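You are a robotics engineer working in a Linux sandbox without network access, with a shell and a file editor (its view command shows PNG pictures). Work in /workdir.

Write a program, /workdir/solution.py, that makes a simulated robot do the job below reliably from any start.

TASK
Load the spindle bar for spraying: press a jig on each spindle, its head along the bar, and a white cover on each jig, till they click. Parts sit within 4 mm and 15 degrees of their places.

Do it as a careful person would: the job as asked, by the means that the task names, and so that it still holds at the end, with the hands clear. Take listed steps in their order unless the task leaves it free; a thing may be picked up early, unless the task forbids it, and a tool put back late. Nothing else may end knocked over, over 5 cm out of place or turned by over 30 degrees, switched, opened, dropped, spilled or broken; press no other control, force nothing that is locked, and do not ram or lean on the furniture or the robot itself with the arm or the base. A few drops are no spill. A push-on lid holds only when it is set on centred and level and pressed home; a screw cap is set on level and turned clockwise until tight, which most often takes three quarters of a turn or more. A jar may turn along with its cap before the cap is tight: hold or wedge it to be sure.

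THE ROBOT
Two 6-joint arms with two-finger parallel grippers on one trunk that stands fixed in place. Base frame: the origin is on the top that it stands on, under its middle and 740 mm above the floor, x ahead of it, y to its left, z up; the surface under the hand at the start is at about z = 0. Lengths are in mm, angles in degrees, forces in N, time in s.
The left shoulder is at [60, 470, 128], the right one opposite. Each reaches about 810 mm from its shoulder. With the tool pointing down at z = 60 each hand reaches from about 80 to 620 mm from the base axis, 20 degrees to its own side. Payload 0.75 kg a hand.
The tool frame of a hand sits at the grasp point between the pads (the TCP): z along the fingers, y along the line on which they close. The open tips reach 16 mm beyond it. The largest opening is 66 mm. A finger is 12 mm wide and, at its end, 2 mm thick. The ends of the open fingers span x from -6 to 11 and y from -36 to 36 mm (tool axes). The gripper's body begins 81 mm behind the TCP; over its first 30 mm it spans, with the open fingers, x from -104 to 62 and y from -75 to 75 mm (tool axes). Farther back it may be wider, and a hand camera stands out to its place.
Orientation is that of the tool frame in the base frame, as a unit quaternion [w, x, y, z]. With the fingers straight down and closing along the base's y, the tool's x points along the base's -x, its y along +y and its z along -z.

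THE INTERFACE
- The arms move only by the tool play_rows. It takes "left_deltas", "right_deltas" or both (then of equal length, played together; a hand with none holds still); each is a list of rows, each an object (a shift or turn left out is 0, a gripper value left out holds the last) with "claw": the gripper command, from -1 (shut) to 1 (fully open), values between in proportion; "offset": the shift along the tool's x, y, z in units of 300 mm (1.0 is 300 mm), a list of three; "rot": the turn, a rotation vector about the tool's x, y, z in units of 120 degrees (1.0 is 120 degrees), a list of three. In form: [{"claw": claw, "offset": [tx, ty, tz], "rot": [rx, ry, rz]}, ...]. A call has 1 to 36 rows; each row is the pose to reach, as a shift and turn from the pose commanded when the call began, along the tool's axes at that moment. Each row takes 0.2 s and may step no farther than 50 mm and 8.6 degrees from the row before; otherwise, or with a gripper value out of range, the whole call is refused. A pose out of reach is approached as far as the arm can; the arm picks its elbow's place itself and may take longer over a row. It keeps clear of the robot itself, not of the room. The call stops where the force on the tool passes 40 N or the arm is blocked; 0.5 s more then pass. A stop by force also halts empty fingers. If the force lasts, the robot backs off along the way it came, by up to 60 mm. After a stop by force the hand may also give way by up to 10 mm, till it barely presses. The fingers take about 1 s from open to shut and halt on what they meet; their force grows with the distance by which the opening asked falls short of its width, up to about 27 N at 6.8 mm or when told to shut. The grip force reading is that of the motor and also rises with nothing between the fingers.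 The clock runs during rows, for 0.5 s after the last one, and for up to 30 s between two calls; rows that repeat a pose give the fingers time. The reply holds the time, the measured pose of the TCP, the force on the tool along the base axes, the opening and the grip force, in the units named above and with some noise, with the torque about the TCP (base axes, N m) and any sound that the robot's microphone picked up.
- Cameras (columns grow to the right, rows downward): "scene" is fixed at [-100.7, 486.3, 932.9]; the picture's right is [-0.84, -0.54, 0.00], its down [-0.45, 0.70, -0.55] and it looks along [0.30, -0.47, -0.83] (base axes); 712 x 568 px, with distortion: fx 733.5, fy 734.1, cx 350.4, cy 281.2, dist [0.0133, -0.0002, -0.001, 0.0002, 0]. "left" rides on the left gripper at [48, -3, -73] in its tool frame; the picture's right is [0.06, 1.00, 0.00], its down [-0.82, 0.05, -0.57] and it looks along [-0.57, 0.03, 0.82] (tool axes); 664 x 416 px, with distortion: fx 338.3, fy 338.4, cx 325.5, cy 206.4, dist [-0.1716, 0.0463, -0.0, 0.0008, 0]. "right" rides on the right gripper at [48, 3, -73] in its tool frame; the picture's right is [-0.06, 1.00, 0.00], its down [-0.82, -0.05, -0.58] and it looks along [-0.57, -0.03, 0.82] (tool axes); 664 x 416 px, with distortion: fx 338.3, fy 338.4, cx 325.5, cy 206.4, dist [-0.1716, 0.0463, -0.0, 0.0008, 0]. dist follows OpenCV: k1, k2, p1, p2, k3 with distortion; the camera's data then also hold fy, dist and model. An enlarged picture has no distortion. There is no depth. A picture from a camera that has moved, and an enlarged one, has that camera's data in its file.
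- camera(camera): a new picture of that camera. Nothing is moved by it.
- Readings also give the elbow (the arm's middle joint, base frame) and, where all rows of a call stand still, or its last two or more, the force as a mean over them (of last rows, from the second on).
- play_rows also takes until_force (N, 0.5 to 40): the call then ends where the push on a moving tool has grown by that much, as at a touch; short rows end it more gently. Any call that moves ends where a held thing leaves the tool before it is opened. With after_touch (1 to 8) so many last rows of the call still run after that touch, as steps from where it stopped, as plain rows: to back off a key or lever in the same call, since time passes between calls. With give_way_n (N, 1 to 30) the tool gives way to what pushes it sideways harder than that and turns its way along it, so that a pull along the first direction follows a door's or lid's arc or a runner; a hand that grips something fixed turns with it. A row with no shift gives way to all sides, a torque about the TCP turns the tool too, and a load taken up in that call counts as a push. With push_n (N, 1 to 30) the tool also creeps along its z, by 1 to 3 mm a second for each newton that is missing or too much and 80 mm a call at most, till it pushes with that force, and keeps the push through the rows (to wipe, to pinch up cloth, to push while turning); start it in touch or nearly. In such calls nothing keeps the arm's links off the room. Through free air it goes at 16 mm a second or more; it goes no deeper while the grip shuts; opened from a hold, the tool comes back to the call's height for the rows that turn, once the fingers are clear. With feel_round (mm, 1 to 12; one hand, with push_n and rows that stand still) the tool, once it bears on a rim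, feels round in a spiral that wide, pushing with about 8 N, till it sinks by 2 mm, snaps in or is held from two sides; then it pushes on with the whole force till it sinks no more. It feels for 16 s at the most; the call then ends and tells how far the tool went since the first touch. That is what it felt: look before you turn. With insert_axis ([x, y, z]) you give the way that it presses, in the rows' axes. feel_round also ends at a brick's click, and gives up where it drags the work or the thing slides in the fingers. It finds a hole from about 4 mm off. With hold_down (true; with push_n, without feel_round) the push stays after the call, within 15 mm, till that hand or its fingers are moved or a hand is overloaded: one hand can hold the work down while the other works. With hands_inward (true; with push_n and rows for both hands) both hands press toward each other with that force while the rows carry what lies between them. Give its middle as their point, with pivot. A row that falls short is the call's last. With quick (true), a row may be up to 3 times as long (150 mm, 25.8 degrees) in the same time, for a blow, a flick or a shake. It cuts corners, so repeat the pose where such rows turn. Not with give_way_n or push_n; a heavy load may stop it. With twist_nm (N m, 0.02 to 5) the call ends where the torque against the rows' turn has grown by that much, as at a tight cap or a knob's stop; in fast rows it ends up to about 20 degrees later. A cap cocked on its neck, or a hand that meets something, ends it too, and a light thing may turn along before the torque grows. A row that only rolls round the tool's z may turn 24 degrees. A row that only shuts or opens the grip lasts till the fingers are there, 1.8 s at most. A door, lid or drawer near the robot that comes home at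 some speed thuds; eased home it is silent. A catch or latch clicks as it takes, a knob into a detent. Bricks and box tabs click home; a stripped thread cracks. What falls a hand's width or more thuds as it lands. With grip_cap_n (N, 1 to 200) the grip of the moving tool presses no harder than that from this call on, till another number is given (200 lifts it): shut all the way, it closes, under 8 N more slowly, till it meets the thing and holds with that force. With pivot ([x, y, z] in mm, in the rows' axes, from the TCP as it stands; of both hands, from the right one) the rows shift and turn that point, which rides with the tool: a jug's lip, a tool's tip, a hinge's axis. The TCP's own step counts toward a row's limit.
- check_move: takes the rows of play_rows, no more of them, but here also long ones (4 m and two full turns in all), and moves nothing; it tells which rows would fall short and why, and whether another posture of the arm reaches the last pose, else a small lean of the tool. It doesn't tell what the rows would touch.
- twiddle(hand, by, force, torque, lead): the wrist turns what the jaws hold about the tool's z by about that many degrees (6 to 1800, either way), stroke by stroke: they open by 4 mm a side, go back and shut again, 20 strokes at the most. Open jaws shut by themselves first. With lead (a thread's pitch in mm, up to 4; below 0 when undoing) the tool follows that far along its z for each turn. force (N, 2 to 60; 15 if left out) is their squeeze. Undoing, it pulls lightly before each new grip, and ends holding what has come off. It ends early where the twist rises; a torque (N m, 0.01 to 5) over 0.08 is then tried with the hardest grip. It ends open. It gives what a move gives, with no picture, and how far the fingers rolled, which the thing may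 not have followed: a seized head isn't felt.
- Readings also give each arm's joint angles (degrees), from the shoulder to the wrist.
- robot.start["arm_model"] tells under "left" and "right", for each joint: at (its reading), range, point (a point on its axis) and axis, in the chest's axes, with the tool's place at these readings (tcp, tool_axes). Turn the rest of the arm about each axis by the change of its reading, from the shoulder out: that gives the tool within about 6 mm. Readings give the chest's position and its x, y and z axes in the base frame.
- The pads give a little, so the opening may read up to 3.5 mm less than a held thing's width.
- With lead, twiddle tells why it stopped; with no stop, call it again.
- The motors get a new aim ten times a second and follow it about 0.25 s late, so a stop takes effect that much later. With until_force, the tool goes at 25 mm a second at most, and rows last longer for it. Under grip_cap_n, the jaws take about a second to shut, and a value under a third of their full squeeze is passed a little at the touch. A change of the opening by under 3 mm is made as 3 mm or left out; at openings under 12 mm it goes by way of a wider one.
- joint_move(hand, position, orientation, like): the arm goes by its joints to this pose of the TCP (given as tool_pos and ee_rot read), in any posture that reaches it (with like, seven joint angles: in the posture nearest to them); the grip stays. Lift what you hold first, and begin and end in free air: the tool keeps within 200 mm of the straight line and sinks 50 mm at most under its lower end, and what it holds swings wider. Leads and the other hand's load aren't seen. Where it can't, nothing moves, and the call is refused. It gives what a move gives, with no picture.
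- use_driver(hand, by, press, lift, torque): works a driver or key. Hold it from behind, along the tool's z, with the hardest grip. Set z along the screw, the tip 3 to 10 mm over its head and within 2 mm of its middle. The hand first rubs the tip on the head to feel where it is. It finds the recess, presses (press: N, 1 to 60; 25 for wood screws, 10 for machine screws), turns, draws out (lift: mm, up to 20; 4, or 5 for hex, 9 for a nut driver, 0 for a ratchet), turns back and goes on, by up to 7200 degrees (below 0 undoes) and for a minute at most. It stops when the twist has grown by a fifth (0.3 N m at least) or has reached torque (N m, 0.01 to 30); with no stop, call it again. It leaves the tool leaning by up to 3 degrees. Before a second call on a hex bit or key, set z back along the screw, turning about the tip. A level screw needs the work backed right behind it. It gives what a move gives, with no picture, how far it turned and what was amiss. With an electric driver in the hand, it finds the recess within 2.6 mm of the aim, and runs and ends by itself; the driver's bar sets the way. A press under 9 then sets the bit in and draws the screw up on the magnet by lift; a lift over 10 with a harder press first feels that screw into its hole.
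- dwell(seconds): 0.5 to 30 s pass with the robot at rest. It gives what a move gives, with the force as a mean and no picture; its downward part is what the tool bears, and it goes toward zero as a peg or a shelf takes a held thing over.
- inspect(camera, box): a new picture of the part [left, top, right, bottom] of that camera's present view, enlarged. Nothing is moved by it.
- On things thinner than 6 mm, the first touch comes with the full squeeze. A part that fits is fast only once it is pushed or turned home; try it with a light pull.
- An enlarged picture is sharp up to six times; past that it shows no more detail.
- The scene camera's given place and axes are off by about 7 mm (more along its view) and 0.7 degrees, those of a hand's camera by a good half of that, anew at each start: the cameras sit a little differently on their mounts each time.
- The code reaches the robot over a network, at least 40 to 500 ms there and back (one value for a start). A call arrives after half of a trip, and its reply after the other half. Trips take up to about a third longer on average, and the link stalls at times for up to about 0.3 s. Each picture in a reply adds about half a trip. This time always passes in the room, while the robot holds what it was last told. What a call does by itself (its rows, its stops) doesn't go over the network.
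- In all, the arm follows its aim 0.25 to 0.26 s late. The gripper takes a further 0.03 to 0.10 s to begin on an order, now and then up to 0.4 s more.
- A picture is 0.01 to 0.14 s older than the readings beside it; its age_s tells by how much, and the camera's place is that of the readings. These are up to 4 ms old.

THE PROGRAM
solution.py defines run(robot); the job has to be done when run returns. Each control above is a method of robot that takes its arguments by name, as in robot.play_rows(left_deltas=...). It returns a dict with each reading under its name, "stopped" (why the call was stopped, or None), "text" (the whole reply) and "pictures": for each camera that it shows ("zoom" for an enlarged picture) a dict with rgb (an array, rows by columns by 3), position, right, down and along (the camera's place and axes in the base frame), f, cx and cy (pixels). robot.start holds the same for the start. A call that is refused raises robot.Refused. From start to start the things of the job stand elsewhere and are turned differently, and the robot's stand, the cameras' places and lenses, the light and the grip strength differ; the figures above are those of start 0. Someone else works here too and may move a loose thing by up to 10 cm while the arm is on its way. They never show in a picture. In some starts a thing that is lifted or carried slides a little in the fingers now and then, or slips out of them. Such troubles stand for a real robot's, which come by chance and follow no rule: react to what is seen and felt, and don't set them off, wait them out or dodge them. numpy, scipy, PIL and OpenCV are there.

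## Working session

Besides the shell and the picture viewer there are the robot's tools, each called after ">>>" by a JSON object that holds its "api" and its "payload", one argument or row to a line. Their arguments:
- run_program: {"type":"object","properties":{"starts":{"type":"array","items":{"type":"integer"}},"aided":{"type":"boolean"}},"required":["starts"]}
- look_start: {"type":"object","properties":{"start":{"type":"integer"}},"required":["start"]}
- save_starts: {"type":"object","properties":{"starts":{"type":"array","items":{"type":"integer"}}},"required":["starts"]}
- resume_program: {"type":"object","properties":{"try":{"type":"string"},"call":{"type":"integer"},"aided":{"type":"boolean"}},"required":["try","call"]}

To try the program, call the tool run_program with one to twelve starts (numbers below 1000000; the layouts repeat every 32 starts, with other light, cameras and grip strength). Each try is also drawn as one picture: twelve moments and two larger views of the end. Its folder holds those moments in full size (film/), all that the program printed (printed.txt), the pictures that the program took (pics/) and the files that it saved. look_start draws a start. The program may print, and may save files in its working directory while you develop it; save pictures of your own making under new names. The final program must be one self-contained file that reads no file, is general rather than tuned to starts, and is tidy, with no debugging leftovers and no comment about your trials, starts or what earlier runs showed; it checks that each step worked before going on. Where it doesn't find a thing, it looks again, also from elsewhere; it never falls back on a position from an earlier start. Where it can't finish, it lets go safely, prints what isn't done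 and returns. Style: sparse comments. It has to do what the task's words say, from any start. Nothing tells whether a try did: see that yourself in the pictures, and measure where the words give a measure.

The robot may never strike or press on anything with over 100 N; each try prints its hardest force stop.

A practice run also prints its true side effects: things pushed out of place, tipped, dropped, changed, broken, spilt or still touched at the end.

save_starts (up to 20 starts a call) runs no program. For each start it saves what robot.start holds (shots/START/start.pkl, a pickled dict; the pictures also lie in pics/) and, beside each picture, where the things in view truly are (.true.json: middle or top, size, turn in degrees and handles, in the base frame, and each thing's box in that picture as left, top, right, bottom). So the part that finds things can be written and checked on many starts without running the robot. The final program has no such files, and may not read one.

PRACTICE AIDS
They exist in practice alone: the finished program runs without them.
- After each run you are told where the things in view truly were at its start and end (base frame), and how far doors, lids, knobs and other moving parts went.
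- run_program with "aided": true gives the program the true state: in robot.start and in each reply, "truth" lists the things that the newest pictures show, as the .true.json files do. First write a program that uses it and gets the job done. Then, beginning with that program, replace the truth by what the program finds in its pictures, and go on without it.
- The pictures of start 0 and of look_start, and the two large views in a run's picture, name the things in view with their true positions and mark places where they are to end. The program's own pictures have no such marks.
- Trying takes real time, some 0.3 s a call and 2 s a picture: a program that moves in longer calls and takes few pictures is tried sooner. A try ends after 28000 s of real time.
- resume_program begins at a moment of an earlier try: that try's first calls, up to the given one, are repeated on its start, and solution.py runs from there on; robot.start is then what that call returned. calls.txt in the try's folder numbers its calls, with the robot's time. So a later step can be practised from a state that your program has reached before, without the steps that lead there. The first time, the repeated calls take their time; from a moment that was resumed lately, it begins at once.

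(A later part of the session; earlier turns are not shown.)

>>> {"api": "run_program", "payload": {
  "starts": [163,164,165,166,167,168]
}}

```text
start 163: the program ran to its end; ended at 1200 s after 747 calls; force stops 0; side effects: none; picture: runs/046_start163/film.png
truly, at the start (base frame, mm): clean jig middle [257.0, 323.0, 8.0], turned 77.0 degrees; clean jig middle [302.0, 439.0, 8.0], turned 35.0 degrees; clean jig middle [138.0, 328.0, 8.0], turned 26.0 degrees; clean jig middle [124.0, 159.0, 8.0], turned 4.0 degrees; clean jig middle [335.0, 173.0, 8.0], turned -16.0 degrees; clean jig middle [187.0, 74.0, 8.0], turned -147.0 degrees; bare cover middle [272.0, -297.0, 12.0], turned 100.0 degrees; bare cover middle [97.0, -31.0, 12.0], turned 104.0 degrees; bare cover middle [192.0, -279.0, 12.0], turned -171.0 degrees; bare cover middle [340.0, -325.0, 12.0], turned 64.0 degrees; bare cover middle [46.0, -137.0, 12.0], turned -61.0 degrees; bare cover middle [202.0, -44.0, 12.0], turned 95.0 degrees; supply blister tray middle [235.0, -170.0, 8.0], turned -90.0 degrees; leaflet middle [566.0, -70.0, 133.0], turned -90.0 degrees
truly, at the end (base frame, mm): clean jig middle [385.0, -225.0, 86.0], turned 91.0 degrees; clean jig middle [385.0, 45.0, 86.0], turned 91.0 degrees; clean jig middle [385.0, 225.0, 86.0], turned 91.0 degrees; clean jig middle [385.0, -135.0, 86.0], turned 91.0 degrees; clean jig middle [385.0, 135.0, 86.0], turned 89.0 degrees; clean jig middle [385.0, -45.0, 86.0], turned 90.0 degrees; bare cover middle [385.0, -45.0, 124.0], turned 90.0 degrees; bare cover middle [385.0, -225.0, 124.0], turned 90.0 degrees; bare cover middle [385.0, 45.0, 124.0], turned 90.0 degrees; bare cover middle [385.0, -135.0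, 124.0], turned 89.0 degrees; bare cover middle [385.0, 225.0, 124.0], turned 91.0 degrees; bare cover middle [385.0, 135.0, 124.0], turned 88.0 degrees; scrap tray middle [350.0, 750.0, 15.0], turned -90.0 degrees
All six jigs and covers are home.

start 164: the program ran to its end; ended at 2776 s after 1555 calls; force stops 0; side effects: none; picture: runs/046_start164/film.png
truly, at the start (base frame, mm): clean jig middle [409.0, 169.0, 47.0], turned -92.0 degrees; clean jig middle [106.0, 164.0, 9.0], turned 119.0 degrees; clean jig middle [112.0, 137.0, 11.0], turned -153.0 degrees; clean jig middle [205.0, 134.0, 19.0], turned 173.0 degrees; clean jig middle [144.0, -9.0, 8.0], turned 91.0 degrees; clean jig middle [443.0, 365.0, 8.0], turned -64.0 degrees; bare cover middle [319.0, 80.0, 12.0], turned -168.0 degrees; bare cover middle [360.0, -303.0, 12.0], turned -35.0 degrees; bare cover middle [69.0, -222.0, 12.0], turned 110.0 degrees; bare cover middle [113.0, -100.0, 12.0], turned 119.0 degrees; bare cover middle [291.0, -21.0, 12.0], turned -96.0 degrees; bare cover middle [155.0, -291.0, 12.0], turned -64.0 degrees; leaflet middle [522.0, -35.0, 133.0], turned -92.0 degrees; supply blister tray middle [235.0, -170.0, 8.0], turned -90.0 degrees
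truly, at the end (base frame, mm): clean jig middle [385.0, 135.0, 86.0], turned -90.0 degrees; clean jig middle [385.0, 225.0, 86.0], turned 89.0 degrees; clean jig middle [385.0, -225.0, 86.0], turned 90.0 degrees; clean jig middle [385.0, -45.0, 86.0], turned 92.0 degrees; clean jig middle [385.0, -135.0, 86.0], turned 91.0 degrees; clean jig middle [385.0, 45.0, 86.0], turned 91.0 degrees; bare cover middle [385.0, 225.0, 124.0], turned 90.0 degrees; bare cover middle [385.0, 45.0, 124.0], turned 90.0 degrees; bare cover middle [385.0, 135.0, 124.0], turned 90.0 degrees; bare cover middle [385.0, -135.0, 124.0], turned 91.0 degrees; bare cover middle [385.0, -45.0, 124.0], turned 91.0 degrees; bare cover middle [385.0, -225.0, 124.0], turned 90.0 degrees; scrap tray middle [350.0, 750.0, 15.0], turned -90.0 degrees
Trouble: a jig isn't where it was
Trouble: a jig isn't where it was
Trouble: a jig isn't where it was
Trouble: a jig isn't on as it should be
Trouble: a jig isn't where it was
Trouble: the hand can't get there
All six jigs and covers are home.

start 165: the program ran to its end; ended at 1527 s after 839 calls; force stops 0; side effects: none; picture: runs/046_start165/film.png
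truly, at the start (base frame, mm): clean jig middle [317.0, 159.0, 15.0], turned -27.0 degrees; clean jig middle [114.0, 244.0, 28.0], turned 71.0 degrees; clean jig middle [357.0, 304.0, 8.0], turned -96.0 degrees; clean jig middle [174.0, 169.0, 9.0], turned 155.0 degrees; clean jig middle [155.0, 249.0, 8.0], turned 94.0 degrees; clean jig middle [231.0, -38.0, 8.0], turned -102.0 degrees; bare cover middle [324.0, -3.0, 12.0], turned 65.0 degrees; bare cover middle [35.0, -210.0, 12.0], turned -9.0 degrees; bare cover middle [113.0, 52.0, 12.0], turned -174.0 degrees; bare cover middle [91.0, -70.0, 12.0], turned -104.0 degrees; bare cover middle [340.0, -150.0, 12.0], turned 85.0 degrees; bare cover middle [175.0, -315.0, 12.0], turned -7.0 degrees; leaflet middle [549.0, -49.0, 133.0], turned -96.0 degrees; supply blister tray middle [235.0, -170.0, 8.0], turned -90.0 degrees
truly, at the end (base frame, mm): clean jig middle [385.0, -225.0, 86.0], turned -90.0 degrees; clean jig middle [385.0, 45.0, 86.0], turned -90.0 degrees; clean jig middle [385.0, 225.0, 86.0], turned 90.0 degrees; clean jig middle [385.0, -135.0, 86.0], turned 91.0 degrees; clean jig middle [385.0, -45.0, 86.0], turned 90.0 degrees; clean jig middle [385.0, 135.0, 86.0], turned 90.0 degrees; bare cover middle [385.0, 225.0, 124.0], turned -90.0 degrees; bare cover middle [385.0, 135.0, 124.0], turned 90.0 degrees; bare cover middle [385.0, -225.0, 124.0], turned 90.0 degrees; bare cover middle [385.0, 45.0, 124.0], turned -90.0 degrees; bare cover middle [385.0, -135.0, 124.0], turned 90.0 degrees; bare cover middle [385.0, -45.0, 124.0], turned -90.0 degrees; scrap tray middle [350.0, 750.0, 15.0], turned -90.0 degrees
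All six jigs and covers are home.

start 166: the program ran to its end; ended at 1224 s after 707 calls; force stops 0; side effects: none; picture: runs/046_start166/film.png
truly, at the start (base frame, mm): clean jig middle [383.0, 267.0, 8.0], turned -165.0 degrees; clean jig middle [285.0, 460.0, 8.0], turned 43.0 degrees; clean jig middle [160.0, 176.0, 8.0], turned 115.0 degrees; clean jig middle [367.0, 153.0, 8.0], turned -24.0 degrees; clean jig middle [169.0, 310.0, 8.0], turned 93.0 degrees; clean jig middle [247.0, 89.0, 8.0], turned 15.0 degrees; bare cover middle [191.0, -40.0, 12.0], turned -60.0 degrees; bare cover middle [124.0, 55.0, 12.0], turned 59.0 degrees; bare cover middle [276.0, -6.0, 12.0], turned -179.0 degrees; bare cover middle [370.0, 14.0, 12.0], turned -160.0 degrees; bare cover middle [87.0, -110.0, 12.0], turned 171.0 degrees; bare cover middle [281.0, -208.0, 20.0], turned -97.0 degrees; supply blister tray middle [328.0, -174.0, 8.0], turned -97.0 degrees; leaflet middle [577.0, 90.0, 133.0], turned -89.0 degrees
truly, at the end (base frame, mm): clean jig middle [435.0, 275.0, 86.0], turned 91.0 degrees; clean jig middle [435.0, 5.0, 86.0], turned 91.0 degrees; clean jig middle [435.0, 185.0, 86.0], turned 89.0 degrees; clean jig middle [435.0, 95.0, 86.0], turned 89.0 degrees; clean jig middle [435.0, -85.0, 86.0], turned 89.0 degrees; clean jig middle [435.0, -175.0, 86.0], turned 91.0 degrees; bare cover middle [435.0, 95.0, 124.0], turned 90.0 degrees; bare cover middle [435.0, 275.0, 124.0], turned 90.0 degrees; bare cover middle [435.0, 185.0, 124.0], turned 90.0 degrees; bare cover middle [435.0, 5.0, 124.0], turned 90.0 degrees; bare cover middle [435.0, -85.0, 124.0], turned 90.0 degrees; bare cover middle [435.0, -175.0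, 124.0], turned 90.0 degrees; supply blister tray middle [328.0, -174.0, 8.0], turned -97.0 degrees
All six jigs and covers are home.

start 167: the program ran to its end; ended at 1528 s after 840 calls; force stops 0; side effects: none; picture: runs/046_start167/film.png
truly, at the start (base frame, mm): clean jig middle [252.0, 311.0, 8.0], turned -179.0 degrees; clean jig middle [192.0, 26.0, 8.0], turned -161.0 degrees; clean jig middle [126.0, -130.0, 9.0], turned -136.0 degrees; clean jig middle [389.0, 317.0, 8.0], turned 110.0 degrees; clean jig middle [281.0, 375.0, 8.0], turned 68.0 degrees; clean jig middle [134.0, 197.0, 8.0], turned 38.0 degrees; bare cover middle [224.0, 206.0, 12.0], turned 107.0 degrees; bare cover middle [268.0, -376.0, 12.0], turned 86.0 degrees; bare cover middle [373.0, 14.0, 12.0], turned -67.0 degrees; bare cover middle [421.0, -324.0, 12.0], turned 62.0 degrees; bare cover middle [299.0, -8.0, 15.0], turned 127.0 degrees; bare cover middle [148.0, -167.0, 12.0], turned -4.0 degrees; supply blister tray middle [285.0, -170.0, 8.0], turned -90.0 degrees; leaflet middle [563.0, -56.0, 133.0], turned -90.0 degrees
truly, at the end (base frame, mm): clean jig middle [435.0, 45.0, 86.0], turned 89.0 degrees; clean jig middle [435.0, -135.0, 86.0], turned 91.0 degrees; clean jig middle [435.0, -45.0, 86.0], turned 90.0 degrees; clean jig middle [435.0, 135.0, 86.0], turned 89.0 degrees; clean jig middle [435.0, -225.0, 86.0], turned 91.0 degrees; clean jig middle [435.0, 225.0, 86.0], turned 89.0 degrees; bare cover middle [435.0, -225.0, 124.0], turned -90.0 degrees; bare cover middle [435.0, 45.0, 124.0], turned 90.0 degrees; bare cover middle [435.0, -135.0, 124.0], turned 90.0 degrees; bare cover middle [435.0, -45.0, 124.0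], turned 90.0 degrees; bare cover middle [435.0, 225.0, 124.0], turned 90.0 degrees; bare cover middle [435.0, 135.0, 124.0], turned 90.0 degrees; scrap tray middle [400.0, 750.0, 15.0], turned -90.0 degrees; supply blister tray middle [285.0, -170.0, 8.0], turned -90.0 degrees
Trouble: stopped in row 9 (left hand): the held thing left the tool; the commanded pose is now the measured one
All six jigs and covers are home.

start 168: the program ran to its end; ended at 1310 s after 760 calls; force stops 0; side effects: none; picture: runs/046_start168/film.png
truly, at the start (base frame, mm): clean jig middle [246.0, 361.0, 8.0], turned 160.0 degrees; clean jig middle [168.0, 199.0, 8.0], turned 8.0 degrees; clean jig middle [357.0, 211.0, 9.0], turned -2.0 degrees; clean jig middle [381.0, 44.0, 8.0], turned -12.0 degrees; clean jig middle [402.0, 285.0, 50.0], turned -149.0 degrees; clean jig middle [382.0, 148.0, 18.0], turned 127.0 degrees; bare cover middle [114.0, 94.0, 12.0], turned -171.0 degrees; bare cover middle [477.0, -298.0, 12.0], turned -145.0 degrees; bare cover middle [243.0, 0.0, 12.0], turned -7.0 degrees; bare cover middle [107.0, -12.0, 12.0], turned -160.0 degrees; bare cover middle [131.0, -212.0, 12.0], turned -74.0 degrees; bare cover middle [215.0, 66.0, 12.0], turned 11.0 degrees; leaflet middle [582.0, 85.0, 133.0], turned -97.0 degrees; supply blister tray middle [285.0, -120.0, 8.0], turned -90.0 degrees
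truly, at the end (base frame, mm): clean jig middle [435.0, 185.0, 86.0], turned 89.0 degrees; clean jig middle [435.0, 95.0, 86.0], turned 89.0 degrees; clean jig middle [435.0, 275.0, 86.0], turned 89.0 degrees; clean jig middle [435.0, -175.0, 86.0], turned 93.0 degrees; clean jig middle [435.0, 5.0, 86.0], turned -88.0 degrees; clean jig middle [435.0, -85.0, 86.0], turned 92.0 degrees; bare cover middle [435.0, -85.0, 124.0], turned 91.0 degrees; bare cover middle [435.0, 5.0, 124.0], turned 91.0 degrees; bare cover middle [435.0, 185.0, 124.0], turned -91.0 degrees; bare cover middle [435.0, -175.0, 124.0], turned 91.0 degrees; bare cover middle [435.0, 95.0, 124.0], turned 90.0 degrees; bare cover middle [435.0, 275.0, 124.0], turned 88.0 degrees
All six jigs and covers are home.
```

View /workdir/runs/046_start164/film.png

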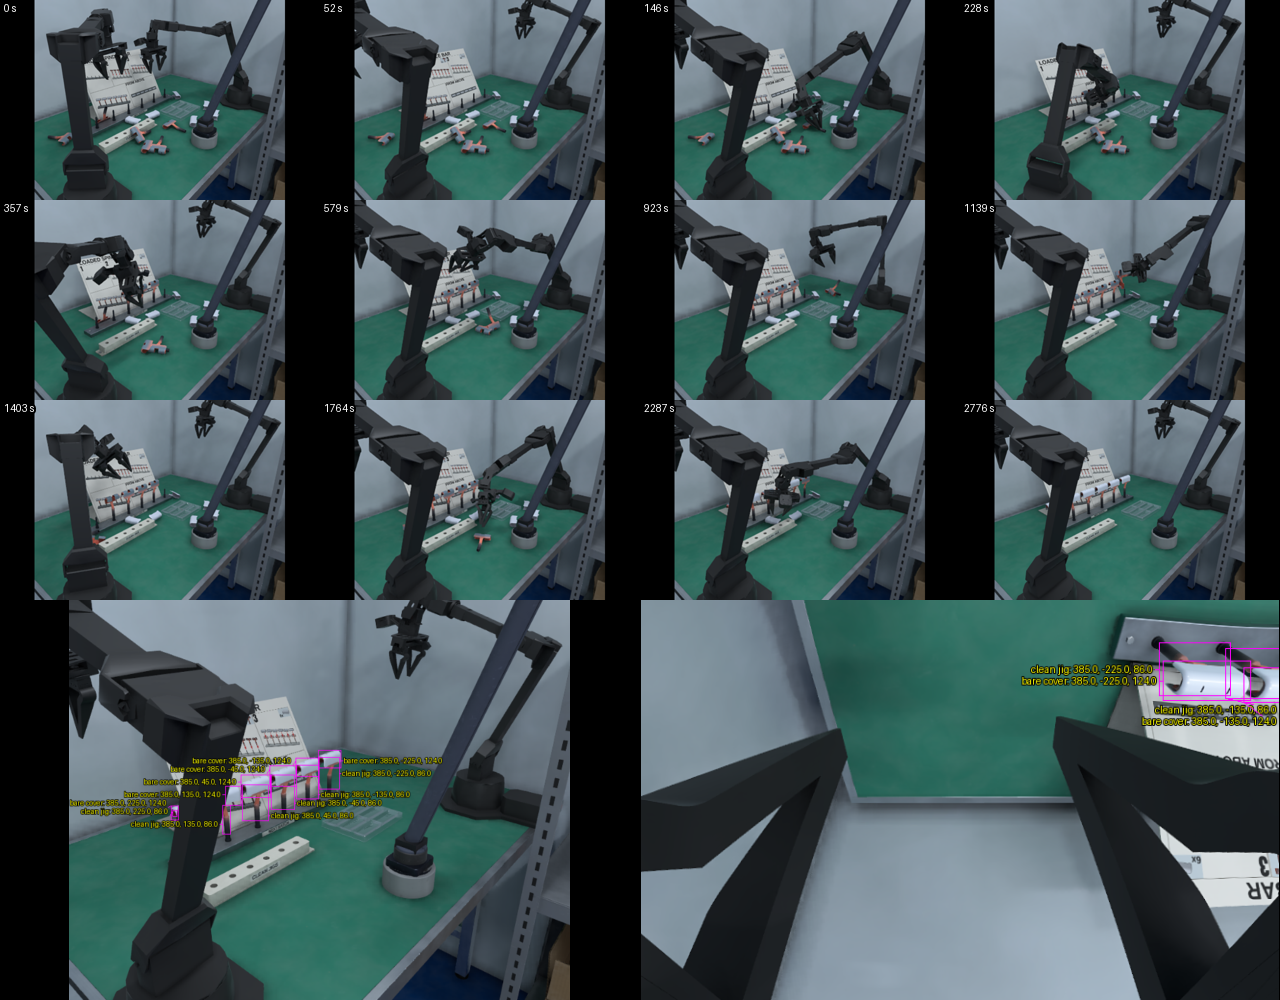

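```bash
cd /workdir && cmp solution.py old/final_045.py && for d in runs/045_* runs/046_*; do cmp -s $d/solution.py solution.py && echo "$d same file; $(grep -c Trouble $d/printed.txt) troubles; $(tail -1 $d/printed.txt)"; done; cat runs/04[56]_*/printed.txt | sed 's/row [0-9]*/row N/' | sort | uniq -c; grep -l -i -E "thud|pop" runs/04[56]_*/calls.txt; awk '{print $4}' runs/046_start164/calls.txt | sort | uniq -c
```

```text
runs/045_start155 same file; 1 troubles; All six jigs and covers are home.
runs/045_start157 same file; 1 troubles; All six jigs and covers are home.
runs/045_start158 same file; 2 troubles; All six jigs and covers are home.
runs/045_start160 same file; 0 troubles; All six jigs and covers are home.
runs/045_start161 same file; 0 troubles; All six jigs and covers are home.
runs/045_start162 same file; 2 troubles; All six jigs and covers are home.
runs/046_start163 same file; 0 troubles; All six jigs and covers are home.
runs/046_start164 same file; 6 troubles; All six jigs and covers are home.
runs/046_start165 same file; 0 troubles; All six jigs and covers are home.
runs/046_start166 same file; 0 troubles; All six jigs and covers are home.
runs/046_start167 same file; 1 troubles; All six jigs and covers are home.
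runs/046_start168 same file; 0 troubles; All six jigs and covers are home.
     12 All six jigs and covers are home.
      1 Trouble: a cover isn't on as it should be
      1 Trouble: a cover isn't where it was
      1 Trouble: a jig isn't on as it should be
      7 Trouble: a jig isn't where it was
      2 Trouble: stopped in row N (left hand): the held thing left the tool; the commanded pose is now the measured one
      1 Trouble: the hand can't get there
    415 camera
     17 joint_move
   1123 play_rows
```

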